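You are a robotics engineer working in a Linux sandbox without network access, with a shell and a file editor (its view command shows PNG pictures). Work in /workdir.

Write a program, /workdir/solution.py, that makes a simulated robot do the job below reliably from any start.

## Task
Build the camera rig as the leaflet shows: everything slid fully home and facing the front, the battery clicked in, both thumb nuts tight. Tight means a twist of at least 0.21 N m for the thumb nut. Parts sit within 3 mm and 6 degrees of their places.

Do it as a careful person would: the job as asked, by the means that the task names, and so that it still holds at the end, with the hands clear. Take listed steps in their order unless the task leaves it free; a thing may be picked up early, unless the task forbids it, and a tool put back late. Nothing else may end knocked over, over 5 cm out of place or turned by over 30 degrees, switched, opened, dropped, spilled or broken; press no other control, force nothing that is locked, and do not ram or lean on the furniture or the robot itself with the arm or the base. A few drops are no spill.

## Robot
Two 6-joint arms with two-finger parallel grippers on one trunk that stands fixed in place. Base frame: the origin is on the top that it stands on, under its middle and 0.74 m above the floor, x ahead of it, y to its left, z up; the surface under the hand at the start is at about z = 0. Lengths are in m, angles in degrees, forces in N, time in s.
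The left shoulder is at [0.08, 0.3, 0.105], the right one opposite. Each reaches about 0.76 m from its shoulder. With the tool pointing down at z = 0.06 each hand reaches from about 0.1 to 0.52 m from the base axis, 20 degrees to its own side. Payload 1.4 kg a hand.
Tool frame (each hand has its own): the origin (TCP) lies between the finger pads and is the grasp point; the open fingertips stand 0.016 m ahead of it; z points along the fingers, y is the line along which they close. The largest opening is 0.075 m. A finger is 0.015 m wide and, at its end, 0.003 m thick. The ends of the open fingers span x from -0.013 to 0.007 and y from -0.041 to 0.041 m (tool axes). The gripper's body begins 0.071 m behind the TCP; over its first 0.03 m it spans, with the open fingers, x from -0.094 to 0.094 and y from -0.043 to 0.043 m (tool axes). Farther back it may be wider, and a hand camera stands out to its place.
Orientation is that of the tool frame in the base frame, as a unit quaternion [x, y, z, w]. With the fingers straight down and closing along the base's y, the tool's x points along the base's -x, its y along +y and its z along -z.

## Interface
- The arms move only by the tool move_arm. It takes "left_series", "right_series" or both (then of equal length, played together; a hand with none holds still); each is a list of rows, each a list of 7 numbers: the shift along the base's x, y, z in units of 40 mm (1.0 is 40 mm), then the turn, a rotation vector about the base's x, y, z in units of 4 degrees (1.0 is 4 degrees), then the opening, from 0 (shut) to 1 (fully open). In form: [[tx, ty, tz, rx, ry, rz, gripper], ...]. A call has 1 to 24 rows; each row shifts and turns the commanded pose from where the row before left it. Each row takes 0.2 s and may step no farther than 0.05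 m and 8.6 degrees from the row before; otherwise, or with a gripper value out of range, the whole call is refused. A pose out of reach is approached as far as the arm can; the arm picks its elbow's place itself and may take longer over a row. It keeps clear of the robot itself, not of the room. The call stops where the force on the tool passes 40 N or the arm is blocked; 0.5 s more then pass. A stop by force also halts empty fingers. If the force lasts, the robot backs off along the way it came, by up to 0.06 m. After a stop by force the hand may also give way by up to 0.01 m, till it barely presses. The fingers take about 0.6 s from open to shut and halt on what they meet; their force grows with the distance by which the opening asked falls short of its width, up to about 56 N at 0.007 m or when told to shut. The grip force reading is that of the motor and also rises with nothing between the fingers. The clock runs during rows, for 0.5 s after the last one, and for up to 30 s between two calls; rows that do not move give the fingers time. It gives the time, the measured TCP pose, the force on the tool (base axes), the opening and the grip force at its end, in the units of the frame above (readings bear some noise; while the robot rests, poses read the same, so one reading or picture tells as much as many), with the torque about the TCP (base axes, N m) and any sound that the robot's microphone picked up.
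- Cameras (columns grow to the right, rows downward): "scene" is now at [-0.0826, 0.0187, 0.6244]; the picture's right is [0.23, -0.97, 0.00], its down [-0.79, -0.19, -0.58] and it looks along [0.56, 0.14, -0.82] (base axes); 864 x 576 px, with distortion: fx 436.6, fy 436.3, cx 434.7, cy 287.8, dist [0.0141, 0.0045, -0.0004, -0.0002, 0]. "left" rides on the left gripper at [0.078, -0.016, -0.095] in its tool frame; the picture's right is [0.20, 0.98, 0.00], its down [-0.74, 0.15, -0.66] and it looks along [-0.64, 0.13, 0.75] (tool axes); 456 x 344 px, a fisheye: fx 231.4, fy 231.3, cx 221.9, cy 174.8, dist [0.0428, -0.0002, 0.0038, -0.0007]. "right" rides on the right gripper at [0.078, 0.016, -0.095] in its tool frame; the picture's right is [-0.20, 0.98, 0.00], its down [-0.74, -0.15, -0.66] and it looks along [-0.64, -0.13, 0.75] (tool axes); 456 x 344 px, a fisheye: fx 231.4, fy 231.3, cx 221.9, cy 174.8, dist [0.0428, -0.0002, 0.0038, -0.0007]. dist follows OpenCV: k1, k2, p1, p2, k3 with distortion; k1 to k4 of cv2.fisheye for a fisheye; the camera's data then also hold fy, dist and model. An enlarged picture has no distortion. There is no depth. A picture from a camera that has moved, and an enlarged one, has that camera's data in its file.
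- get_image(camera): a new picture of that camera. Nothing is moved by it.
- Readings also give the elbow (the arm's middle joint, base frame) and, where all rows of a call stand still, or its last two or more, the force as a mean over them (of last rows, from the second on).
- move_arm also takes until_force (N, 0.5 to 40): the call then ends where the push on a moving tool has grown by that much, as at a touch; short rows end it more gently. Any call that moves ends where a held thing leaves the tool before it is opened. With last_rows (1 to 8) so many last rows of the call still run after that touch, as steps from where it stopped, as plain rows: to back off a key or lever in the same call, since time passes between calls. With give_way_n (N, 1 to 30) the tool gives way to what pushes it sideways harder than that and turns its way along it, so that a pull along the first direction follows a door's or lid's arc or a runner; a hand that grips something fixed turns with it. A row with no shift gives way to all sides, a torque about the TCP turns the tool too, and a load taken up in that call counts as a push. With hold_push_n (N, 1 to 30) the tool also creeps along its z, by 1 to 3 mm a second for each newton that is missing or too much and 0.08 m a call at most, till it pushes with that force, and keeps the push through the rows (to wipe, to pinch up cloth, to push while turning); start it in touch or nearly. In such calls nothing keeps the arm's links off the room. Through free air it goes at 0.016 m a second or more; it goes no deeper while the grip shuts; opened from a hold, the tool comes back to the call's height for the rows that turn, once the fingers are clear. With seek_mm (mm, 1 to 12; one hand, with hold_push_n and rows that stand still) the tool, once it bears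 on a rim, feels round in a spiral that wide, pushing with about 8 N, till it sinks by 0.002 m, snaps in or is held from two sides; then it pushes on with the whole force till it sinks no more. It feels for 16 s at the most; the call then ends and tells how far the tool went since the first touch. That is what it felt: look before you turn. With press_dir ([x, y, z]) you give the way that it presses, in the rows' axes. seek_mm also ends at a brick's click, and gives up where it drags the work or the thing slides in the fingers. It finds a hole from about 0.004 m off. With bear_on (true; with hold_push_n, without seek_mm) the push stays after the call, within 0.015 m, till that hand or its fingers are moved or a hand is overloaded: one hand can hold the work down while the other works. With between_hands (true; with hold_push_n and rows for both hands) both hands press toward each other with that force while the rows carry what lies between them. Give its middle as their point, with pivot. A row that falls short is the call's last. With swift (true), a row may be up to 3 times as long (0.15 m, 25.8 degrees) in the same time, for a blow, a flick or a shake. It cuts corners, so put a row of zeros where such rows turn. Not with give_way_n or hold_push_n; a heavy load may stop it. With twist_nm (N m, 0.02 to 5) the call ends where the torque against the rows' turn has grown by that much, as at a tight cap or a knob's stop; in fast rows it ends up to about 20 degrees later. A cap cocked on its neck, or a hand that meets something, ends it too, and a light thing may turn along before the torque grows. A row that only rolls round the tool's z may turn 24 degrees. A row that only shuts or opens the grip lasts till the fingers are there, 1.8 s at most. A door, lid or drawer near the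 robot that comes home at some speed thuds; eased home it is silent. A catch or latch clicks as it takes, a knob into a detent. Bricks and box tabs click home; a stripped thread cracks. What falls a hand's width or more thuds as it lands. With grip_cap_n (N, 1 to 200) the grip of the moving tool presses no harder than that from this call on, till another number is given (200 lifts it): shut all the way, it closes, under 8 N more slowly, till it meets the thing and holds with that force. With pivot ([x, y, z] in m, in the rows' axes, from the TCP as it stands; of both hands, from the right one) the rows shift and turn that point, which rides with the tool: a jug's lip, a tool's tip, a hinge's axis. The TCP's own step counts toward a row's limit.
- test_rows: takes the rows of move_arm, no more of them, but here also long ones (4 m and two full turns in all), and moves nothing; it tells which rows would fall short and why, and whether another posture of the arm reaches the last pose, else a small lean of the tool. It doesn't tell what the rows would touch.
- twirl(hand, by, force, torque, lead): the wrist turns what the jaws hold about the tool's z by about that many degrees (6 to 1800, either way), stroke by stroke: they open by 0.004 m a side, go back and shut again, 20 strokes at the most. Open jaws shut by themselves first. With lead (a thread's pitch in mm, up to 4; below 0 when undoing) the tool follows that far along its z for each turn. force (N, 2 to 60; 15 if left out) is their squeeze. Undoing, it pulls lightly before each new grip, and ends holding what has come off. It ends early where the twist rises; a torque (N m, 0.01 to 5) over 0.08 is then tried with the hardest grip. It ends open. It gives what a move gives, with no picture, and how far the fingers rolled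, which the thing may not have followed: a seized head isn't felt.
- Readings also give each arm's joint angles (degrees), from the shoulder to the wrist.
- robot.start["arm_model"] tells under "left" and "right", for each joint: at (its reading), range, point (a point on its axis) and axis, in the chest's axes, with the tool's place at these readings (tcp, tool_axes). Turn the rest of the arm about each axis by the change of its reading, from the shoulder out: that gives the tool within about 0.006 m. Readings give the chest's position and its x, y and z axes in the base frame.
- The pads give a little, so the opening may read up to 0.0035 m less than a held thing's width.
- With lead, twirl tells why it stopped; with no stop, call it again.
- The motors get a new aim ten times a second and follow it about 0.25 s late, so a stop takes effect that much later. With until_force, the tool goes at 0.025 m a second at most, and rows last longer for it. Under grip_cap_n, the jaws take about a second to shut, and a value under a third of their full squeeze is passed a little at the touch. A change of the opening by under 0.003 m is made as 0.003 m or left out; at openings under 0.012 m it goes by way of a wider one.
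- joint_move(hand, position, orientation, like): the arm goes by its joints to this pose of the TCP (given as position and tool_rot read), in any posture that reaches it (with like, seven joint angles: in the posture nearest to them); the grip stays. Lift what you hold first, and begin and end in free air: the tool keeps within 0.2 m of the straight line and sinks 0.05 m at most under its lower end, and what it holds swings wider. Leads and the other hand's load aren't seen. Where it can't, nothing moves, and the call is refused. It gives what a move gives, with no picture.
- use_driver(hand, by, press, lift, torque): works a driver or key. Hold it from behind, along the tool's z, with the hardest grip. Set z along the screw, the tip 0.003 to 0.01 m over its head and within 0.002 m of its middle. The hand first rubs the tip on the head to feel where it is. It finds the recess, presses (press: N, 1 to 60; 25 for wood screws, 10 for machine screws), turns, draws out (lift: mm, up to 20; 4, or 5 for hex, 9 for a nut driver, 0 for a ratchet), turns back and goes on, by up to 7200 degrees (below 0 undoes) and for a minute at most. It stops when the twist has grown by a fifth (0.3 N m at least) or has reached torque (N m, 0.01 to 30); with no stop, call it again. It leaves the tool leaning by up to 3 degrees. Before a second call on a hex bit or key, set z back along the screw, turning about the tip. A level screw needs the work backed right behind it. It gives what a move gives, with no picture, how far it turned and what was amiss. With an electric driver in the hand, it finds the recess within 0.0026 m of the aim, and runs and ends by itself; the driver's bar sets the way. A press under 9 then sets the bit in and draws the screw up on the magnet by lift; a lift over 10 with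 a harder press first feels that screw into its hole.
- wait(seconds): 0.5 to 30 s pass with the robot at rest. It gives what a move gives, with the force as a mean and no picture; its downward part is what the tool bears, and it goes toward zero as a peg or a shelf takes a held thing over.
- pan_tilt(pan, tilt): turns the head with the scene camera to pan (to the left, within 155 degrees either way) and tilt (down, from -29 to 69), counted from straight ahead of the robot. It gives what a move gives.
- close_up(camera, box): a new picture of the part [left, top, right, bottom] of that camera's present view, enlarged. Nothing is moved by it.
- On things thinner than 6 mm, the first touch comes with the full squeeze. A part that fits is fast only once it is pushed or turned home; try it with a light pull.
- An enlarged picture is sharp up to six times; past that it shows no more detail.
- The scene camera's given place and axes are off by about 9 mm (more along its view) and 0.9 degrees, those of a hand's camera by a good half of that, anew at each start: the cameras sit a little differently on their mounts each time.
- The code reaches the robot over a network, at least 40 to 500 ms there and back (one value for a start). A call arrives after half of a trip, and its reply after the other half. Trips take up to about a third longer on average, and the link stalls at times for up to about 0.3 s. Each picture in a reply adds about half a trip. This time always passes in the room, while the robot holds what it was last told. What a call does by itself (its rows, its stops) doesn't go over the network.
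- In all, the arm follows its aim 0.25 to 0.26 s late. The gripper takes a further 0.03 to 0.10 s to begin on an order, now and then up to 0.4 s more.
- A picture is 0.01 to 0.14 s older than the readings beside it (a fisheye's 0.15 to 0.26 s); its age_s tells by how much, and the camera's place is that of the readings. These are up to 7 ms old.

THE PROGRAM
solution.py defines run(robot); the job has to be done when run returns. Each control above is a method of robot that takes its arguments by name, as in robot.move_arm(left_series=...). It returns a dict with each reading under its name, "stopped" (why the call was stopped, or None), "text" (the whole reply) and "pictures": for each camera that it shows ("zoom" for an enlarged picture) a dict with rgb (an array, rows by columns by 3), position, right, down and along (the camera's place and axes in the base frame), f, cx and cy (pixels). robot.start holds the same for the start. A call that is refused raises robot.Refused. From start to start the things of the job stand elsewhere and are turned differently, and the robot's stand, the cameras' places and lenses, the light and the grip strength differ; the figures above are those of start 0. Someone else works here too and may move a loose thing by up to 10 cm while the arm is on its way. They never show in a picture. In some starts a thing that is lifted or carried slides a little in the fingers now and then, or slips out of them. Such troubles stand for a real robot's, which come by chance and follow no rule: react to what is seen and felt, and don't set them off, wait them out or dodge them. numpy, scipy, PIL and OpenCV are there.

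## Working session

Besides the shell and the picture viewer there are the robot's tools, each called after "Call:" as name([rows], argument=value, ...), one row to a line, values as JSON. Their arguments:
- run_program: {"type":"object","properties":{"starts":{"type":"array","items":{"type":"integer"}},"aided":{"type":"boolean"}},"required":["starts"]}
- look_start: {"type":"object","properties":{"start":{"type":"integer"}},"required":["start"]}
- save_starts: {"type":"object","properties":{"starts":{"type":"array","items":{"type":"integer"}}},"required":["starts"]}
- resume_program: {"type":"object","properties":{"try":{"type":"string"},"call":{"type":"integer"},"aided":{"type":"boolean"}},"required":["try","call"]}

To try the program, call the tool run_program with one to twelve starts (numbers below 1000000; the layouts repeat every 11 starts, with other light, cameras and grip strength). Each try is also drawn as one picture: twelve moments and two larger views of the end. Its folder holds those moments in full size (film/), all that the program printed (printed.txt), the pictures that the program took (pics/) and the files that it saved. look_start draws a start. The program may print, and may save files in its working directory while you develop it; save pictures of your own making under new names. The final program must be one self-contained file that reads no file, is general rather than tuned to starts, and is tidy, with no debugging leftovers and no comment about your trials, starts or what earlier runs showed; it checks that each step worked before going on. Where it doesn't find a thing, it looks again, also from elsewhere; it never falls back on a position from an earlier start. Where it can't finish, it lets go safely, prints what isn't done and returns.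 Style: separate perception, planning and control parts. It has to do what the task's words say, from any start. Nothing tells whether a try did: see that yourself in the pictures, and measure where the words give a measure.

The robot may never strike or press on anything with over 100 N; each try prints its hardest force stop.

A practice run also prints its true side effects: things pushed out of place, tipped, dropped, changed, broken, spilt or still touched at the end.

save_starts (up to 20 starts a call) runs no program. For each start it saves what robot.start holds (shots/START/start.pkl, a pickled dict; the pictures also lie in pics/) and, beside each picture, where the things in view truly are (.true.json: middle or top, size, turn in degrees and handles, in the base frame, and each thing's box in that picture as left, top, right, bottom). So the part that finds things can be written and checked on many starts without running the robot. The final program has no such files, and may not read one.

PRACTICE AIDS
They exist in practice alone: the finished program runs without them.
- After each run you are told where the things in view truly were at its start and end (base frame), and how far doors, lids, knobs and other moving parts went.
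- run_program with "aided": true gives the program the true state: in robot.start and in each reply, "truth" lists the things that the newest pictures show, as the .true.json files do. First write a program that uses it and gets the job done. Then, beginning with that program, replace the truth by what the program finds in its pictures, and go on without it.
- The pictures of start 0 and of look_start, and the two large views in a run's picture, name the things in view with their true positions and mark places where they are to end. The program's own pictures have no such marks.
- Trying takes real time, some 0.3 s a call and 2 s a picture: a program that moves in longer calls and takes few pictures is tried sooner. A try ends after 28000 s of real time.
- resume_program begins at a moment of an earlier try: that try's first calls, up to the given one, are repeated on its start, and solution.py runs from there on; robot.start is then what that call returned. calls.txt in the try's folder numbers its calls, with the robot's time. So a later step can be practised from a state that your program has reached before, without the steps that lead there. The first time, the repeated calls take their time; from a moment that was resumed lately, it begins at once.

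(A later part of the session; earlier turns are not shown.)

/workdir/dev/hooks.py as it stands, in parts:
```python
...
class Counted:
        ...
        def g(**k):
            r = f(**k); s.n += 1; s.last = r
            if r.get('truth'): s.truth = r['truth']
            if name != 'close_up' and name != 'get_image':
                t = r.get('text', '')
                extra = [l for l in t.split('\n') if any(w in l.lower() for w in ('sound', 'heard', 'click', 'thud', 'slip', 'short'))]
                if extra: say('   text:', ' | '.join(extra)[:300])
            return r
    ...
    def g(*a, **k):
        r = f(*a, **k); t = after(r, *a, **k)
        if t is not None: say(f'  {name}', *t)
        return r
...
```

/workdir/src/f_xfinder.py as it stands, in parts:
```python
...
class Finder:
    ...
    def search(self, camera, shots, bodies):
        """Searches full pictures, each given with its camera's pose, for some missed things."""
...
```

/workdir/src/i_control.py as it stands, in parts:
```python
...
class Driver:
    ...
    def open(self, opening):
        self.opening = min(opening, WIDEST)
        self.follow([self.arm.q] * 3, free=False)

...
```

Call:
run_program(starts=[100,102,103,104,105,106,107,108,109,110], aided=true)

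```text
start 100: the program ran to its end; ended at 130 s after 65 calls; force stops 0; side effects: none; picture: runs/035_start100/film.png
truly, at the start (base frame, m): rig stand middle [0.434, 0.107, 0.082], turned -89.0 degrees; compact camera middle [0.443, 0.304, 0.035], turned -90.0 degrees; lens hood middle [0.281, 0.376, 0.025], turned -179.0 degrees; wooden grip middle [0.364, 0.281, 0.048], turned 25.0 degrees; wooden grip middle [0.341, -0.148, 0.048], turned 138.0 degrees; top bar middle [0.178, 0.175, 0.009], turned 81.0 degrees; camera light middle [0.272, 0.057, 0.03], turned 13.0 degrees; colour filter middle [0.482, -0.116, 0.034], turned -58.0 degrees; shotgun microphone middle [0.647, -0.177, 0.024], turned 125.0 degrees; foam windshield middle [0.257, -0.21, 0.015], turned -166.0 degrees; camera battery middle [0.283, 0.26, 0.008], turned -106.0 degrees; thumb nut middle [0.309, 0.121, 0.008], turned 74.0 degrees; thumb nut middle [0.281, -0.037, 0.008], turned -3.0 degrees; filter holder middle [0.482, -0.116, 0.011], turned -58.0 degrees; rig leaflet middle [0.664, 0.1, 0.273], turned -90.0 degrees
truly, at the end (base frame, m): rig stand middle [0.434, 0.107, 0.082], turned -89.0 degrees; compact camera middle [0.443, 0.304, 0.035], turned -90.0 degrees; lens hood middle [0.281, 0.376, 0.025], turned -179.0 degrees; wooden grip middle [0.364, 0.281, 0.048], turned 25.0 degrees; wooden grip middle [0.341, -0.148, 0.048], turned 138.0 degrees; top bar middle [0.178, 0.175, 0.009], turned 81.0 degrees; camera light middle [0.272, 0.057, 0.03], turned 13.0 degrees; colour filter middle [0.482, -0.116, 0.034], turned -58.0 degrees; shotgun microphone middle [0.647, -0.177, 0.024], turned 125.0 degrees; foam windshield middle [0.257,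 -0.21, 0.015], turned -166.0 degrees; camera battery middle [0.283, 0.26, 0.008], turned -106.0 degrees; thumb nut middle [0.309, 0.121, 0.008], turned 74.0 degrees; thumb nut middle [0.281, -0.037, 0.008], turned -3.0 degrees; filter holder middle [0.482, -0.116, 0.011], turned -58.0 degrees; rig leaflet middle [0.664, 0.1, 0.273], turned -90.0 degrees

start 102: the program ran to its end; ended at 186 s after 87 calls; force stops 0; side effects: none; picture: runs/035_start102/film.png
truly, at the start (base frame, m): rig stand middle [0.455, 0.049, 0.082], turned -136.0 degrees; compact camera middle [0.61, 0.232, 0.035], turned -101.0 degrees; lens hood middle [0.729, 0.278, 0.025], turned -5.0 degrees; wooden grip middle [0.819, 0.283, 0.048], turned 62.0 degrees; wooden grip middle [0.272, -0.206, 0.048], turned 15.0 degrees; top bar middle [0.356, 0.287, 0.009], turned 74.0 degrees; camera light middle [0.177, -0.149, 0.03], turned 114.0 degrees; colour filter middle [0.231, -0.03, 0.034], turned -109.0 degrees; shotgun microphone middle [0.232, 0.108, 0.024], turned 37.0 degrees; foam windshield middle [0.135, -0.009, 0.015], turned 165.0 degrees; camera battery middle [0.483, 0.233, 0.022], turned -111.0 degrees; thumb nut middle [0.429, 0.18, 0.008], turned -147.0 degrees; thumb nut middle [0.296, 0.044, 0.008], turned 104.0 degrees; filter holder middle [0.231, -0.03, 0.011], turned -109.0 degrees; rig leaflet middle [0.611, -0.116, 0.273], turned -135.0 degrees
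truly, at the end (base frame, m): rig stand middle [0.455, 0.049, 0.082], turned -136.0 degrees; compact camera middle [0.61, 0.232, 0.035], turned -101.0 degrees; lens hood middle [0.729, 0.278, 0.025], turned -5.0 degrees; wooden grip middle [0.819, 0.283, 0.048], turned 62.0 degrees; wooden grip middle [0.272, -0.206, 0.048], turned 15.0 degrees; top bar middle [0.356, 0.287, 0.009], turned 74.0 degrees; camera light middle [0.177, -0.149, 0.03], turned 114.0 degrees; colour filter middle [0.231, -0.03, 0.034], turned -109.0 degrees; shotgun microphone middle [0.232, 0.108, 0.024], turned 37.0 degrees; foam windshield middle [0.135, -0.009, 0.015], turned 165.0 degrees; camera battery middle [0.483, 0.233, 0.022], turned -111.0 degrees; thumb nut middle [0.429, 0.18, 0.008], turned -147.0 degrees; thumb nut middle [0.296, 0.044, 0.008], turned 104.0 degrees

start 103: the program ran to its end; ended at 136 s after 58 calls; force stops 0; side effects: none; picture: runs/035_start103/film.png
truly, at the start (base frame, m): rig stand middle [0.432, 0.2, 0.082], turned -134.0 degrees; compact camera middle [0.617, 0.34, 0.035], turned -119.0 degrees; lens hood middle [0.425, 0.496, 0.025], turned 114.0 degrees; wooden grip middle [0.736, 0.306, 0.048], turned -111.0 degrees; wooden grip middle [0.176, 0.167, 0.048], turned 128.0 degrees; top bar middle [0.24, 0.41, 0.009], turned -180.0 degrees; camera light middle [0.239, -0.104, 0.03], turned 117.0 degrees; colour filter middle [0.255, 0.081, 0.034], turned -149.0 degrees; shotgun microphone middle [0.379, -0.191, 0.024], turned -177.0 degrees; foam windshield middle [0.198, 0.001, 0.015], turned 136.0 degrees; camera battery middle [0.491, 0.397, 0.008], turned 104.0 degrees; thumb nut middle [0.363, 0.296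, 0.008], turned -140.0 degrees; thumb nut middle [0.277, 0.192, 0.008], turned -134.0 degrees; rig leaflet middle [0.611, 0.026, 0.273], turned -135.0 degrees; filter holder middle [0.255, 0.081, 0.011], turned -149.0 degrees
truly, at the end (base frame, m): rig stand middle [0.432, 0.2, 0.082], turned -134.0 degrees; compact camera middle [0.617, 0.34, 0.035], turned -119.0 degrees; lens hood middle [0.425, 0.496, 0.025], turned 114.0 degrees; wooden grip middle [0.736, 0.306, 0.048], turned -111.0 degrees; wooden grip middle [0.176, 0.167, 0.048], turned 128.0 degrees; top bar middle [0.24, 0.41, 0.009], turned -180.0 degrees; camera light middle [0.239, -0.104, 0.03], turned 117.0 degrees; colour filter middle [0.255, 0.081, 0.034], turned -149.0 degrees; shotgun microphone middle [0.379, -0.191, 0.024], turned -177.0 degrees; foam windshield middle [0.198, 0.001, 0.015], turned 136.0 degrees; camera battery middle [0.491, 0.397, 0.008], turned 104.0 degrees; thumb nut middle [0.363, 0.296, 0.008], turned -140.0 degrees; thumb nut middle [0.277, 0.192, 0.008], turned -134.0 degrees; rig leaflet middle [0.611, 0.026, 0.273], turned -135.0 degrees; filter holder middle [0.255, 0.081, 0.011], turned -149.0 degrees

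start 104: the program ran to its end; ended at 126 s after 76 calls; force stops 0; side effects: none; picture: runs/035_start104/film.png
truly, at the start (base frame, m): rig stand middle [0.427, 0.301, 0.082], turned -89.0 degrees; compact camera middle [0.453, 0.545, 0.035], turned -3.0 degrees; lens hood middle [0.278, 0.607, 0.025], turned -20.0 degrees; wooden grip middle [0.416, 0.763, 0.048], turned 52.0 degrees; wooden grip middle [0.181, 0.18, 0.048], turned 27.0 degrees; top bar middle [0.202, 0.373, 0.009], turned -82.0 degrees; camera light middle [0.465, 0.039, 0.03], turned 14.0 degrees; colour filter middle [0.382, 0.075, 0.034], turned -85.0 degrees; shotgun microphone middle [0.317, 0.048, 0.024], turned 13.0 degrees; foam windshield middle [0.483, -0.107, 0.015], turned 158.0 degrees; camera battery middle [0.356, 0.533, 0.008], turned 6.0 degrees; thumb nut middle [0.411, 0.463, 0.008], turned -126.0 degrees; thumb nut middle [0.292, 0.268, 0.008], turned 46.0 degrees; filter holder middle [0.382, 0.075, 0.011], turned -85.0 degrees
truly, at the end (base frame, m): rig stand middle [0.427, 0.301, 0.082], turned -89.0 degrees; compact camera middle [0.453, 0.545, 0.035], turned -3.0 degrees; lens hood middle [0.278, 0.607, 0.025], turned -20.0 degrees; wooden grip middle [0.416, 0.763, 0.048], turned 52.0 degrees; wooden grip middle [0.181, 0.18, 0.048], turned 27.0 degrees; top bar middle [0.202, 0.373, 0.009], turned -82.0 degrees; camera light middle [0.465, 0.039, 0.03], turned 14.0 degrees; colour filter middle [0.382, 0.075, 0.034], turned -85.0 degrees; shotgun microphone middle [0.317, 0.048, 0.024], turned 13.0 degrees; foam windshield middle [0.483, -0.107, 0.015], turned 158.0 degrees; camera battery middle [0.356, 0.533, 0.008], turned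 6.0 degrees; thumb nut middle [0.411, 0.463, 0.008], turned -126.0 degrees; thumb nut middle [0.292, 0.268, 0.008], turned 46.0 degrees; filter holder middle [0.382, 0.075, 0.011], turned -85.0 degrees; rig leaflet middle [0.664, 0.3, 0.273], turned -90.0 degrees

start 105: the program ran to its end; ended at 131 s after 55 calls; force stops 0; side effects: none; picture: runs/035_start105/film.png
truly, at the start (base frame, m): rig stand middle [0.407, 0.159, 0.082], turned -135.0 degrees; compact camera middle [0.553, 0.317, 0.035], turned -166.0 degrees; lens hood middle [0.528, 0.456, 0.025], turned 108.0 degrees; wooden grip middle [0.693, 0.392, 0.048], turned 50.0 degrees; wooden grip middle [0.16, -0.058, 0.048], turned 81.0 degrees; top bar middle [0.268, 0.426, 0.009], turned -127.0 degrees; camera light middle [0.09, -0.102, 0.03], turned -56.0 degrees; colour filter middle [0.243, 0.019, 0.034], turned -123.0 degrees; shotgun microphone middle [0.264, -0.097, 0.024], turned -170.0 degrees; foam windshield middle [0.105, 0.153, 0.015], turned -17.0 degrees; camera battery middle [0.422, 0.411, 0.008], turned 123.0 degrees; thumb nut middle [0.343, 0.273, 0.008], turned -114.0 degrees; thumb nut middle [0.245, 0.145, 0.008], turned -112.0 degrees; filter holder middle [0.243, 0.019, 0.011], turned -123.0 degrees; rig leaflet middle [0.575, -0.01, 0.273], turned -135.0 degrees
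truly, at the end (base frame, m): rig stand middle [0.407, 0.159, 0.082], turned -135.0 degrees; compact camera middle [0.553, 0.317, 0.035], turned -166.0 degrees; lens hood middle [0.528, 0.456, 0.025], turned 108.0 degrees; wooden grip middle [0.693, 0.392, 0.048], turned 50.0 degrees; wooden grip middle [0.16, -0.058, 0.048], turned 81.0 degrees; top bar middle [0.268, 0.426, 0.009], turned -127.0 degrees; camera light middle [0.09, -0.102, 0.03], turned -56.0 degrees; colour filter middle [0.243, 0.019, 0.034], turned -123.0 degrees; shotgun microphone middle [0.264, -0.097, 0.024], turned -170.0 degrees; foam windshield middle [0.105, 0.153, 0.015], turned -17.0 degrees; camera battery middle [0.422, 0.411, 0.008], turned 123.0 degrees; thumb nut middle [0.343, 0.273, 0.008], turned -114.0 degrees; thumb nut middle [0.245, 0.145, 0.008], turned -112.0 degrees; filter holder middle [0.243, 0.019, 0.011], turned -123.0 degrees; rig leaflet middle [0.575, -0.01, 0.273], turned -135.0 degrees

start 106: the program ran to its end; ended at 97 s after 45 calls; force stops 0; side effects: none; picture: runs/035_start106/film.png
truly, at the start (base frame, m): rig stand middle [0.537, 0.11, 0.082], turned -142.0 degrees; compact camera middle [0.647, 0.291, 0.035], turned -131.0 degrees; lens hood middle [0.745, 0.374, 0.025], turned 4.0 degrees; wooden grip middle [0.626, 0.391, 0.048], turned -84.0 degrees; wooden grip middle [0.371, -0.278, 0.048], turned 128.0 degrees; top bar middle [0.341, 0.271, 0.009], turned 31.0 degrees; camera light middle [0.129, -0.133, 0.03], turned 24.0 degrees; colour filter middle [0.369, -0.058, 0.034], turned -116.0 degrees; shotgun microphone middle [0.271, -0.132, 0.024], turned -129.0 degrees; foam windshield middle [0.21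, 0.102, 0.015], turned -19.0 degrees; camera battery middle [0.558, 0.358, 0.008], turned -6.0 degrees; thumb nut middle [0.459, 0.246, 0.008], turned -62.0 degrees; thumb nut middle [0.389, 0.138, 0.008], turned 114.0 degrees; filter holder middle [0.369, -0.058, 0.011], turned -116.0 degrees; rig leaflet middle [0.681, -0.045, 0.273], turned -135.0 degrees
truly, at the end (base frame, m): rig stand middle [0.537, 0.11, 0.082], turned -142.0 degrees; compact camera middle [0.647, 0.291, 0.035], turned -131.0 degrees; lens hood middle [0.745, 0.374, 0.025], turned 4.0 degrees; wooden grip middle [0.626, 0.391, 0.048], turned -84.0 degrees; wooden grip middle [0.371, -0.278, 0.048], turned 128.0 degrees; top bar middle [0.341, 0.271, 0.009], turned 31.0 degrees; camera light middle [0.129, -0.133, 0.03], turned 24.0 degrees; colour filter middle [0.369, -0.058, 0.034], turned -116.0 degrees; shotgun microphone middle [0.271, -0.132, 0.024], turned -129.0 degrees; foam windshield middle [0.21, 0.102, 0.015], turned -19.0 degrees; camera battery middle [0.558, 0.358, 0.008], turned -6.0 degrees; thumb nut middle [0.459, 0.246, 0.008], turned -62.0 degrees; thumb nut middle [0.389, 0.138, 0.008], turned 114.0 degrees
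Setback: the right arm was stopped: out of reach.

start 107: the program ran to its end; ended at 130 s after 57 calls; force stops 0; side effects: none; picture: runs/035_start107/film.png
truly, at the start (base frame, m): rig stand middle [0.446, -0.181, 0.082], turned -40.0 degrees; compact camera middle [0.28, -0.008, 0.035], turned -20.0 degrees; lens hood middle [0.126, 0.071, 0.025], turned -43.0 degrees; wooden grip middle [0.107, -0.121, 0.048], turned 58.0 degrees; wooden grip middle [0.609, -0.248, 0.048], turned -140.0 degrees; top bar middle [0.233, -0.294, 0.009], turned -51.0 degrees; camera light middle [0.717, -0.523, 0.03], turned 125.0 degrees; colour filter middle [0.602, -0.354, 0.034], turned -58.0 degrees; shotgun microphone middle [0.642, -0.46, 0.024], turned -108.0 degrees; foam windshield middle [0.359, -0.436, 0.015], turned 124.0 degrees; camera battery middle [0.229, -0.11, 0.008], turned -20.0 degrees; thumb nut middle [0.324, -0.251, 0.008], turned -9.0 degrees; thumb nut middle [0.423, -0.349, 0.008], turned -30.0 degrees; rig leaflet middle [0.611, -0.029, 0.273], turned -45.0 degrees
truly, at the end (base frame, m): rig stand middle [0.446, -0.181, 0.082], turned -40.0 degrees; compact camera middle [0.28, -0.008, 0.035], turned -20.0 degrees; lens hood middle [0.126, 0.071, 0.025], turned -43.0 degrees; wooden grip middle [0.107, -0.121, 0.048], turned 58.0 degrees; wooden grip middle [0.609, -0.248, 0.048], turned -140.0 degrees; top bar middle [0.233, -0.294, 0.009], turned -51.0 degrees; camera light middle [0.717, -0.523, 0.03], turned 125.0 degrees; colour filter middle [0.602, -0.354, 0.034], turned -58.0 degrees; shotgun microphone middle [0.642, -0.46, 0.024], turned -108.0 degrees; foam windshield middle [0.359, -0.436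, 0.015], turned 124.0 degrees; camera battery middle [0.229, -0.11, 0.008], turned -20.0 degrees; thumb nut middle [0.324, -0.251, 0.008], turned -9.0 degrees; thumb nut middle [0.423, -0.349, 0.008], turned -30.0 degrees; rig leaflet middle [0.611, -0.029, 0.273], turned -45.0 degrees; filter holder middle [0.602, -0.354, 0.011], turned -58.0 degrees

start 108: the program ran to its end; ended at 134 s after 60 calls; force stops 0; side effects: none; picture: runs/035_start108/film.png
truly, at the start (base frame, m): rig stand middle [0.397, 0.092, 0.082], turned -133.0 degrees; compact camera middle [0.572, 0.258, 0.035], turned -150.0 degrees; lens hood middle [0.717, 0.306, 0.025], turned -55.0 degrees; wooden grip middle [0.711, 0.232, 0.048], turned 6.0 degrees; wooden grip middle [0.217, -0.159, 0.048], turned 76.0 degrees; top bar middle [0.298, 0.388, 0.009], turned -136.0 degrees; camera light middle [0.116, -0.125, 0.03], turned -169.0 degrees; colour filter middle [0.216, -0.034, 0.034], turned -131.0 degrees; shotgun microphone middle [0.021, -0.186, 0.024], turned 134.0 degrees; foam windshield middle [0.208, 0.216, 0.015], turned -60.0 degrees; camera battery middle [0.351, 0.227, 0.022], turned -129.0 degrees; thumb nut middle [0.389, 0.302, 0.008], turned -10.0 degrees; thumb nut middle [0.246, 0.135, 0.008], turned -4.0 degrees; filter holder middle [0.216, -0.034, 0.011], turned -131.0 degrees; rig leaflet middle [0.575, -0.08, 0.273], turned -135.0 degrees
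truly, at the end (base frame, m): rig stand middle [0.397, 0.092, 0.082], turned -133.0 degrees; compact camera middle [0.572, 0.258, 0.035], turned -150.0 degrees; lens hood middle [0.717, 0.306, 0.025], turned -55.0 degrees; wooden grip middle [0.711, 0.232, 0.048], turned 6.0 degrees; wooden grip middle [0.217, -0.159, 0.048], turned 76.0 degrees; top bar middle [0.298, 0.388, 0.009], turned -136.0 degrees; camera light middle [0.116, -0.125, 0.03], turned -169.0 degrees; colour filter middle [0.216, -0.034, 0.034], turned -131.0 degrees; shotgun microphone middle [0.021, -0.186, 0.024], turned 134.0 degrees; foam windshield middle [0.208, 0.216, 0.015], turned -60.0 degrees; camera battery middle [0.351, 0.227, 0.022], turned -129.0 degrees; thumb nut middle [0.389, 0.302, 0.008], turned -10.0 degrees; thumb nut middle [0.246, 0.135, 0.008], turned -4.0 degrees; filter holder middle [0.216, -0.034, 0.011], turned -131.0 degrees; rig leaflet middle [0.575, -0.08, 0.273], turned -135.0 degrees

start 109: the program ran to its end; ended at 127 s after 61 calls; force stops 0; side effects: none; picture: runs/035_start109/film.png
truly, at the start (base frame, m): rig stand middle [0.434, 0.051, 0.082], turned -135.0 degrees; compact camera middle [0.622, 0.208, 0.035], turned 98.0 degrees; lens hood middle [0.594, 0.375, 0.025], turned -90.0 degrees; wooden grip middle [0.669, 0.323, 0.048], turned -17.0 degrees; wooden grip middle [0.13, -0.126, 0.048], turned 172.0 degrees; top bar middle [0.288, 0.246, 0.009], turned -123.0 degrees; camera light middle [0.352, -0.315, 0.03], turned 88.0 degrees; colour filter middle [0.284, -0.068, 0.034], turned -125.0 degrees; shotgun microphone middle [0.29, -0.175, 0.024], turned -71.0 degrees; foam windshield middle [0.151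, 0.074, 0.015], turned 152.0 degrees; camera battery middle [0.52, 0.337, 0.008], turned -171.0 degrees; thumb nut middle [0.42, 0.217, 0.008], turned 100.0 degrees; thumb nut middle [0.275, 0.084, 0.008], turned -160.0 degrees; filter holder middle [0.284, -0.068, 0.011], turned -125.0 degrees; rig leaflet middle [0.611, -0.116, 0.273], turned -135.0 degrees
truly, at the end (base frame, m): rig stand middle [0.434, 0.051, 0.082], turned -135.0 degrees; compact camera middle [0.622, 0.208, 0.035], turned 98.0 degrees; lens hood middle [0.594, 0.375, 0.025], turned -90.0 degrees; wooden grip middle [0.669, 0.323, 0.048], turned -17.0 degrees; wooden grip middle [0.13, -0.126, 0.048], turned 172.0 degrees; top bar middle [0.288, 0.246, 0.009], turned -123.0 degrees; camera light middle [0.352, -0.315, 0.03], turned 88.0 degrees; colour filter middle [0.284, -0.068, 0.034], turned -125.0 degrees; shotgun microphone middle [0.29, -0.175, 0.024], turned -71.0 degrees; foam windshield middle [0.151, 0.074, 0.015], turned 152.0 degrees; camera battery middle [0.52, 0.337, 0.008], turned -171.0 degrees; thumb nut middle [0.42, 0.217, 0.008], turned 100.0 degrees; thumb nut middle [0.275, 0.084, 0.008], turned -160.0 degrees; rig leaflet middle [0.611, -0.116, 0.273], turned -135.0 degrees; filter holder middle [0.284, -0.068, 0.011], turned -125.0 degrees

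start 110: the program ran to its end; ended at 104 s after 49 calls; force stops 0; side effects: none; picture: runs/035_start110/film.png
truly, at the start (base frame, m): rig stand middle [0.434, 0.018, 0.082], turned -137.0 degrees; compact camera middle [0.584, 0.206, 0.035], turned 171.0 degrees; lens hood middle [0.675, 0.124, 0.025], turned -105.0 degrees; wooden grip middle [0.452, 0.317, 0.048], turned -145.0 degrees; wooden grip middle [0.341, -0.185, 0.048], turned -126.0 degrees; top bar middle [0.207, 0.221, 0.009], turned -118.0 degrees; camera light middle [0.25, -0.198, 0.03], turned 55.0 degrees; colour filter middle [0.278, 0.066, 0.034], turned -164.0 degrees; shotgun microphone middle [0.19, -0.059, 0.024], turned 45.0 degrees; foam windshield middle [0.115, 0.043, 0.015], turned 119.0 degrees; camera battery middle [0.435, 0.208, 0.022], turned -126.0 degrees; thumb nut middle [0.359, 0.131, 0.008], turned -115.0 degrees; thumb nut middle [0.284, -0.093, 0.008], turned 44.0 degrees; filter holder middle [0.278, 0.066, 0.011], turned -164.0 degrees; rig leaflet middle [0.575, -0.151, 0.273], turned -135.0 degrees
truly, at the end (base frame, m): rig stand middle [0.434, 0.018, 0.082], turned -137.0 degrees; compact camera middle [0.584, 0.206, 0.035], turned 171.0 degrees; lens hood middle [0.675, 0.124, 0.025], turned -105.0 degrees; wooden grip middle [0.452, 0.317, 0.048], turned -145.0 degrees; wooden grip middle [0.341, -0.185, 0.048], turned -126.0 degrees; top bar middle [0.207, 0.221, 0.009], turned -118.0 degrees; camera light middle [0.25, -0.198, 0.03], turned 55.0 degrees; colour filter middle [0.278, 0.066, 0.034], turned -164.0 degrees; shotgun microphone middle [0.19, -0.059, 0.024], turned 45.0 degrees; foam windshield middle [0.115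, 0.043, 0.015], turned 119.0 degrees; camera battery middle [0.435, 0.208, 0.022], turned -126.0 degrees; thumb nut middle [0.359, 0.131, 0.008], turned -115.0 degrees; thumb nut middle [0.284, -0.093, 0.008], turned 44.0 degrees; filter holder middle [0.278, 0.066, 0.011], turned -164.0 degrees; rig leaflet middle [0.575, -0.151, 0.273], turned -135.0 degrees
```

```bash
cd /workdir; cat > dev/fs.py <<'E'
import sys,glob,re,collections
T=collections.defaultdict(list);F=collections.defaultdict(list)
for r in sorted(glob.glob(f'runs/{sys.argv[1]}*')):
    out=[]
    for l in open(r+'/log.txt'):
        if ' trials ' in l:
            w=l.split(); tr=re.findall(r'\[(\w)(\d+)/(\d+) g([\d.]+) f([\d.]+) e(-?\d+)\]',l)
            if not tr: continue
            b=max(tr,key=lambda t:int(t[5])); s=f'{w[2]}{b[3][2:]}/{b[4]}/{b[5]}'
            ok=b[0]=='T' or (b[0]=='R' and (int(b[2])<25))
            (T if ok else F)[w[3]].append((float(b[4]),s+('' if ok else b[0])+'@'+r[-2:]+':'+w[0]))
        if l.split()[1:2]==['END']: out.append(' '.join(x for x in re.findall(r"'([^']*)'",l) if not re.search(r' T[0-4]/\d c1[0-9]',x))+' '+l[l.index('MISSING'):].strip())
        if re.search('TROUBLE|CRASH|lose|recall|calibrate|FINISHED|BAD',l): out.append(re.sub(' +',' ',l.strip())[:110])
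    print(r[-8:],' | '.join(out))
for k in T: print(k,'TRUE',*[s for _,s in sorted(T[k])[:4]],' FALSE',len(F[k]),*[s for _,s in sorted(F[k])[::-1][:4]])
E
python3 dev/fs.py 035; tail -5 runs/035_start106/calls.txt | cut -c1-300
```

```text
start100 51 calibrate left [0.3, 0.4, 0.6, -2.8, 0.0, 0.9] | 56 see r hood 0.07 760mm [-0.5 -0.1 0.2 -0.1 0.0 0.0] BAD | 57 see r hood 0.04 776mm [-1.3 0.3 0.1 -0.0 0.1 -0.1] BAD | 57 lose hood | 58 recall hood False | 64 recall hood False | 65 calibrate right [0.2, 0.4, 0.4, 0.9, -0.9, -0.3] | hood T5/1 c16 MISSING [] | 65 FINISHED [] cpu 33 07:47:14
start102 59 calibrate left [0.3, 0.4, 0.4, -3.5, 0.0, 2.6] | 71 calibrate right [-0.0, 0.3, 0.4, 1.5, 0.0, 1.9] | wind T1/0 c8 MISSING [] | 87 FINISHED [] cpu 40 07:48:05
start103 49 calibrate left [0.0, -0.0, 0.3, 2.7, 0.7, -0.2] | 58 calibrate right [0.0, 0.3, 0.2, 2.4, -0.3, 1.5] | hood F700/31 c4 wind T11/5 c8 MISSING [] | 58 FINISHED [] cpu 33 07:48:19
start104 62 see l nut 0.41 204mm [-0.1 -0.0 -0.2 -0.0 -0.0 0.0] BAD | 67 calibrate left [-0.5, 0.6, 0.5, 2.2, 0.9, -0.4] | 76 calibrate right [0.2, 0.3, 0.5, 0.3, -1.4, -0.6] | grip F623/1 c16 MISSING [] | 76 FINISHED [] cpu 36 07:48:13
start105 46 calibrate left [-0.1, 0.3, 0.5, 1.2, -0.4, -4.2] | 55 calibrate right [-0.2, 0.3, 0.4, 1.6, 0.6, 2.0] | filt T5/1 c16 wind T4/2 c9 MISSING [] | 55 FINISHED [] cpu 32 07:47:02
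start106 41 calibrate left [0.1, 0.2, 0.6, 2.6, 0.2, -2.6] | 45 TROUBLE the right arm was stopped: out of reach | wind T1/0 c6 MISSING [] | 45 FINISHED [] cpu 28 07:47:22
start107 48 see l grip 0.47 296mm [0.6 -1.4 0.4 0.0 0.0 1.1] BAD | 49 calibrate left [-0.0, 0.3, 0.8, -4.5, -1.1, -3.9] | 57 calibrate right [0.2, 0.2, 0.1, -2.1, -0.4, -1.7] | wind T1/0 c6 MISSING [] | 57 FINISHED [] cpu 30 07:48:03
start108 51 calibrate left [0.1, 0.3, 0.2, -1.7, -1.4, -1.5] | 60 calibrate right [0.3, 0.2, 0.7, 6.2, 0.3, 3.6] | wind T2/1 c6 MISSING [] | 60 FINISHED [] cpu 32 07:48:03
start109 47 see l filter 0.49 209mm [0.4 -0.0 -0.1 -0.1 0.0 -0.2] BAD | 51 calibrate left [-0.1, 0.4, 0.2, 0.2, 0.1, -0.2] | 57 see r nut 0.45 175mm [-0.0 0.2 0.1 0.0 -0.0 -0.0] BAD | 61 calibrate right [-0.0, 0.3, 0.5, -1.2, 0.4, 0.4] |  MISSING [] | 61 FINISHED [] cpu 31 07:47:30
start110 41 calibrate left [-0.0, 0.3, 0.5, 3.3, 0.2, -1.4] | 49 calibrate right [-0.1, 0.3, 0.5, 1.2, 1.8, -2.1] |  MISSING [] | 49 FINISHED [] cpu 29 07:46:33
stand TRUE s65/1.09/203@03:13 s72/1.11/214@06:11 s63/1.14/231@08:11 s67/1.16/237@05:11  FALSE 0
easel TRUE s46/1.03/297@02:12 s67/1.03/309@07:16 s74/1.06/333@06:12 s57/1.07/257@00:14  FALSE 2 s68/1.18/440F@05:12 s57/0.93/236F@04:14
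light TRUE s83/1.00/27@00:27 s62/1.02/32@06:31 s67/1.10/38@02:26 s72/1.12/43@04:26  FALSE 6 s58/0.69/4F@07:29 s59/0.66/1F@06:28 s64/0.60/-4F@09:34 s58/0.57/-7F@09:30
nut TRUE s78/1.22/16@04:27 s84/1.23/16@09:25 s77/1.24/16@05:27 l82/1.25/17@04:54  FALSE 0
grip TRUE s70/0.91/15@08:28 s68/0.92/16@02:28 s73/0.93/16@03:32 s54/0.94/16@09:43  FALSE 1 s41/0.89/14F@04:40
bar TRUE s51/1.09/112@09:44 l70/1.12/122@05:46 s62/1.13/124@00:31 l49/1.15/97@03:49  FALSE 10 s32/0.54/-16F@08:36 s23/0.37/-34F@08:44 s20/0.36/-52F@03:40 s25/0.35/-36F@08:43
holder TRUE s57/0.96/35@04:37 s54/1.00/44@05:34 s56/1.05/51@09:35 s56/1.07/55@06:33  FALSE 13 s29/0.59/-8F@02:43 s18/0.42/-25F@02:46 l29/0.40/-28F@02:53 s25/0.37/-32F@08:40
windshield TRUE s63/0.75/4@05:36 s60/0.81/6@06:29 s69/0.84/9@04:31 s56/0.86/7@08:33  FALSE 1 s26/0.26/-13F@07:40
microphone TRUE s66/0.87/17@05:33 s64/0.88/16@06:27 s55/0.90/19@08:35 s67/0.92/20@09:28  FALSE 0
camera TRUE s71/1.00/80@09:31 l79/1.03/89@04:55 s63/1.06/101@10:34 s69/1.06/96@06:30  FALSE 14 s51/0.48/-38F@04:34 s45/0.47/-47F@03:31 s30/0.44/-30F@04:35 s38/0.42/-61F@10:26
battery TRUE s54/0.90/15@00:40 s73/1.00/15@05:32 s61/1.01/22@06:34 s66/1.02/20@07:35  FALSE 0
hood TRUE s76/0.96/31@06:28 r40/1.04/38@00:65 l67/1.10/40@02:59 s81/1.15/62@09:30  FALSE 42 s52/0.91/10F@05:29 s85/0.88/11F@00:27 l39/0.83/11F@04:67 s66/0.81/16F@08:25
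41 80.5 s get_image
42 86.5 s move_arm
43 89.8 s move_arm
44 95.5 s move_arm
45 97.2 s move_arm
```

```bash
cd /workdir && grep -h "accept hood" -B1 runs/035_start103/log.txt; grep -h "^27 \|^2[56] " runs/035_start100/log.txt; grep -h "^29 " runs/035_start105/log.txt; grep -v " see " runs/035_start102/log.txt | tail -42 | cut -c1-150; python3 - <<'E'
import cv2,numpy as np,re
n=int([l for l in open('/workdir/runs/035_start103/log.txt') if 'accept hood' in l][0].split()[0])
ims=[]
for r,k in [(100,27),(105,29),(104,67),(108,25),(103,n),(104,40)]:
    im=cv2.imread(f'/workdir/runs/035_start{r}/ov{k:04d}.jpg'); ims.append(cv2.resize(im,(450,300),interpolation=cv2.INTER_AREA))
cv2.imwrite('/workdir/out/a.png',np.vstack([np.hstack(ims[:3]),np.hstack(ims[3:])]))
E
```

```text
40   trials s hood [F699/29 g0.45 f0.75 e6] [F696/172 g0.42 f0.45 e-21] [F678/26 g0.42 f0.51 e-19] [F699/151 g0.45 f0.69 e2]
40   accept hood F701/31 cert 4 [ 0.31 -0.19  0.03]
27   trials s hood [F319/7 g0.85 f0.88 e11] [F318/173 g0.80 f0.83 e9] [F318/177 g0.51 f0.50 e-11]
27   trials s light [T0/5 g0.83 f1.00 e27] [R2/176 g0.61 f0.59 e-5] [F20/5 g0.53 f0.45 e-15]
27   accept light T1/0 cert 15 [0.27 0.06 0.03]
29   trials s camera [T2/3 g0.66 f1.07 e112] [F34/180 g0.57 f0.74 e18] [F33/8 g0.45 f0.25 e-82] [R2/177 g0.66 f0.21 e-106]
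29   trials s hood [F191/85 g0.64 f0.86 e8] [F191/95 g0.61 f0.73 e4] [F191/95 g0.52 f0.91 e10]
29   accept camera T1/0 cert 16 [0.55 0.32 0.04]
38   accept bar T1/0 cert 16 [0.36 0.29 0.01]
39   trials s battery [T2/4 g0.65 f1.15 e30]
39   accept battery T1/1 cert 16 [0.48 0.23 0.02]
40   trials s camera [T6/10 g0.63 f1.11 e108] [F30/161 g0.51 f0.41 e-52] [F23/62 g0.44 f0.27 e-69] [R6/170 g0.63 f0.32 e-77]
40   accept camera T3/0 cert 16 [0.61 0.23 0.04]
41   trials s grip [T3/1 g0.64 f1.11 e27]
41   accept grip T4/1 cert 16 [0.82 0.28 0.05]
42   trials s holder 
43   trials s holder [F924/61 g0.30 f0.56 e-12] [F976/58 g0.29 f0.58 e-9] [F923/52 g0.29 f0.59 e-8]
46   trials s holder [F984/50 g0.18 f0.42 e-25] [F988/45 g0.18 f0.39 e-34] [F980/48 g0.18 f0.43 e-30]
46   search scene missing ['holder', 'filter', 'hood'] cpu 30
48   go_to_lookout 20 left [0.34 0.07 0.18]
50   trials l hood 
51   trials l hood [F427/50 g0.60 f0.51 e-16] [F427/131 g0.59 f0.64 e-1] [F439/46 g0.47 f0.51 e-7]
52   trials l hood 
53   trials l holder [F439/25 g0.29 f0.40 e-28] [F444/22 g0.25 f0.36 e-31]
54   trials l holder [F508/39 g0.24 f0.31 e-38] [F488/21 g0.20 f0.32 e-31]
55   trials l holder [F515/6 g0.23 f0.34 e-40] [F531/4 g0.22 f0.31 e-32] [F515/46 g0.22 f0.32 e-42]
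55   search left missing ['holder', 'filter', 'hood'] cpu 33
57   go_to_lookout 20 left [0.46 0.21 0.19]
59   trials l hood [T6/3 g0.67 f1.10 e40] [R1/177 g0.64 f0.86 e24] [F21/12 g0.52 f0.50 e-7]
59   accept hood T4/0 cert 16 [0.73 0.28 0.02]
59   search left missing ['holder', 'filter'] cpu 35
59   calibrate left [0.3, 0.4, 0.4, -3.5, 0.0, 2.6]
64   go_to_lookout 20 right [ 0.31 -0.    0.22]
65   search right missing ['holder', 'filter'] cpu 36
67   go_to_lookout 20 right [ 0.48 -0.06  0.27]
69   trials r holder [F932/74 g0.22 f0.32 e-43] [F933/57 g0.20 f0.34 e-40] [F938/62 g0.20 f0.35 e-38]
70   trials r holder [F951/5 g0.30 f0.22 e-49] [F926/66 g0.23 f0.33 e-42] [F930/83 g0.22 f0.24 e-44]
71   trials r holder [F951/6 g0.24 f0.24 e-46] [F932/83 g0.22 f0.26 e-52] [F933/57 g0.20 f0.31 e-44]
71   search right missing ['holder', 'filter'] cpu 37
71   calibrate right [-0.0, 0.3, 0.4, 1.5, 0.0, 1.9]
76   go_to_lookout 40 left [0.24 0.37 0.23]
78   trials l holder [F943/29 g0.24 f0.18 e-54] [F926/61 g0.20 f0.30 e-39] [F923/59 g0.18 f0.34 e-33]
79   trials l holder [F1075/44 g0.19 f0.30 e-44] [F1017/44 g0.15 f0.28 e-41]
80   trials l holder [F1075/44 g0.18 f0.30 e-40] [F1023/44 g0.15 f0.27 e-43]
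80   search left missing ['holder', 'filter'] cpu 38
87   trials s holder [T2/6 g0.49 f1.11 e59]
87   accept holder T1/0 cert 16 [ 0.23 -0.03  0.01]
87   search scene missing [] cpu 40
87 END ['stan T1/0 c16', 'ease T0/0 c16', 'hold T1/0 c16', 'filt T1/0 c16', 'came T2/1 c16', 'batt T1/0 c16', 'hood T4/0 c16', 'grip T4/1 c16', 'grip 
87 FINISHED [] cpu 40 07:48:05
```

View /workdir/out/a.png

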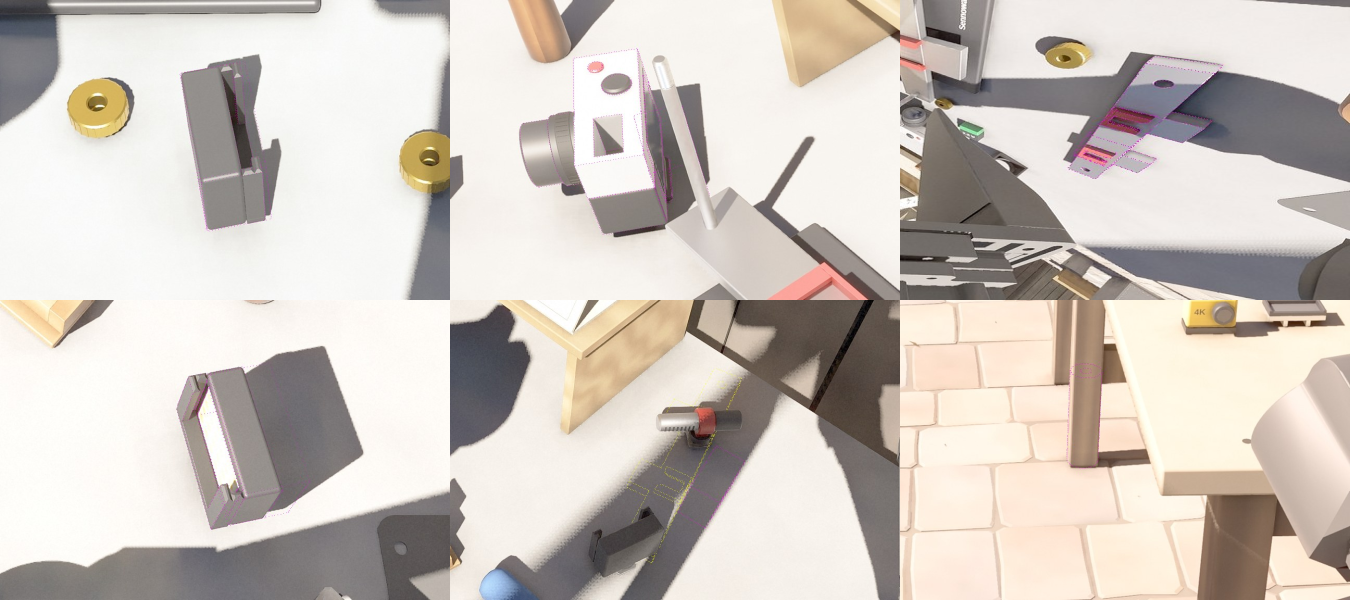

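```bash
cd /workdir && ls runs/035_start102/pics | head -40 | tr '\n' ' '; echo; grep -v " see " runs/035_start106/log.txt | tail -8 | cut -c1-260; python3 - <<'E'
import cv2,numpy as np,glob
f=sorted(glob.glob('/workdir/runs/035_start102/pics/*scene*.png'))+sorted(glob.glob('/workdir/runs/035_start102/pics/*scene*.jpg')); print([x[-16:] for x in f])
E
```

```text
000_left.json 000_left.png 000_right.json 000_right.png 000_scene.json 000_scene.png 001_zoom.json 001_zoom.png 002_zoom.json 002_zoom.png 003_zoom.json 003_zoom.png 004_zoom.json 004_zoom.png 006_scene.json 006_scene.png 008_scene.json 008_scene.png 010_scene.json 010_scene.png 011_zoom.json 011_zoom.png 012_zoom.json 012_zoom.png 023_scene.json 023_scene.png 025_scene.json 025_scene.png 027_scene.json 027_scene.png 028_zoom.json 028_zoom.png 030_zoom.json 030_zoom.png 031_zoom.json 031_zoom.png 032_zoom.json 032_zoom.png 033_zoom.json 033_zoom.png 
36   search scene missing [] cpu 26
38   go_to_lookout 20 left [0.44 0.15 0.19]
40   go_to_lookout 20 left [0.44 0.06 0.23]
41   calibrate left [0.1, 0.2, 0.6, 2.6, 0.2, -2.6]
45    text: right hand out of reach, approached as far as the arm can: row 5 (row 5: the arm can't take that pose from this posture; short by 0.01 m and 2.0 degrees)
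45 TROUBLE the right arm was stopped: out of reach
45 END ['stan T0/0 c16', 'ease T1/0 c16', 'hold T1/0 c16', 'filt T4/2 c16', 'came T1/0 c16', 'batt T1/1 c16', 'hood T1/2 c11', 'grip T1/5 c16', 'grip T1/7 c16', 'bar T1/0 c16', 'nut T1/5 c16', 'nut T1/6 c16', 'ligh T1/1 c16', 'micr T2/0 c12', 'wind T1/0 c6'] M
45 FINISHED [] cpu 28 07:47:22
['cs/000_scene.png', 'cs/006_scene.png', 'cs/008_scene.png', 'cs/010_scene.png', 'cs/023_scene.png', 'cs/025_scene.png', 'cs/027_scene.png', 'cs/038_scene.png', 'cs/041_scene.png', 'cs/051_scene.png', 'cs/098_scene.png', 'cs/100_scene.png', 'cs/102_scene.png']
```

```bash
cd /workdir && wc -l src/*.py dev/*.py | tail -60 && ls runs | tail -20
```

```text
    20 dev/cal1.py
     7 dev/d1.py
     6 dev/d2.py
    30 dev/d3.py
    13 dev/data.py
    12 dev/e1.py
     9 dev/ed.py
    25 dev/env.py
    26 dev/exp1.py
    13 dev/exp2.py
    27 dev/exp3.py
    32 dev/exp4.py
    19 dev/exp5.py
    16 dev/exp6.py
    25 dev/f1.py
     6 dev/f2.py
    15 dev/fs.py
    15 dev/g1.py
   143 dev/hooks.py
    17 dev/k0.py
    14 dev/k1.py
    10 dev/k2.py
    18 dev/leaf.py
    16 dev/m1.py
    24 dev/m10.py
    21 dev/m2.py
    25 dev/m3.py
    40 dev/m4.py
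    49 dev/m5.py
    64 dev/m6.py
    65 dev/m7.py
    32 dev/m8.py
    34 dev/m9.py
    27 dev/mini.py
    44 dev/mini2.py
    20 dev/nut_head.py
    20 dev/obs.py
    12 dev/ov.py
    38 dev/p1.py
    28 dev/p2.py
    34 dev/p3.py
    10 dev/q.py
    15 dev/rect.py
    16 dev/s1.py
    13 dev/s2.py
    16 dev/sh.py
    84 dev/shapes.py
     7 dev/show.py
    20 dev/stitch.py
     9 dev/t1.py
    13 dev/t2.py
    43 dev/tune.py
     8 dev/v1.py
     9 dev/v2.py
    22 dev/v3.py
    14 dev/v4.py
    12 dev/v5.py
    64 dev/v6.py
    17 dev/v7.py
  5105 total
033_start104
033_start105
033_start106
033_start107
033_start108
033_start109
033_start110
033_start9
034_start100
034_start101
035_start100
035_start102
035_start103
035_start104
035_start105
035_start106
035_start107
035_start108
035_start109
035_start110
```

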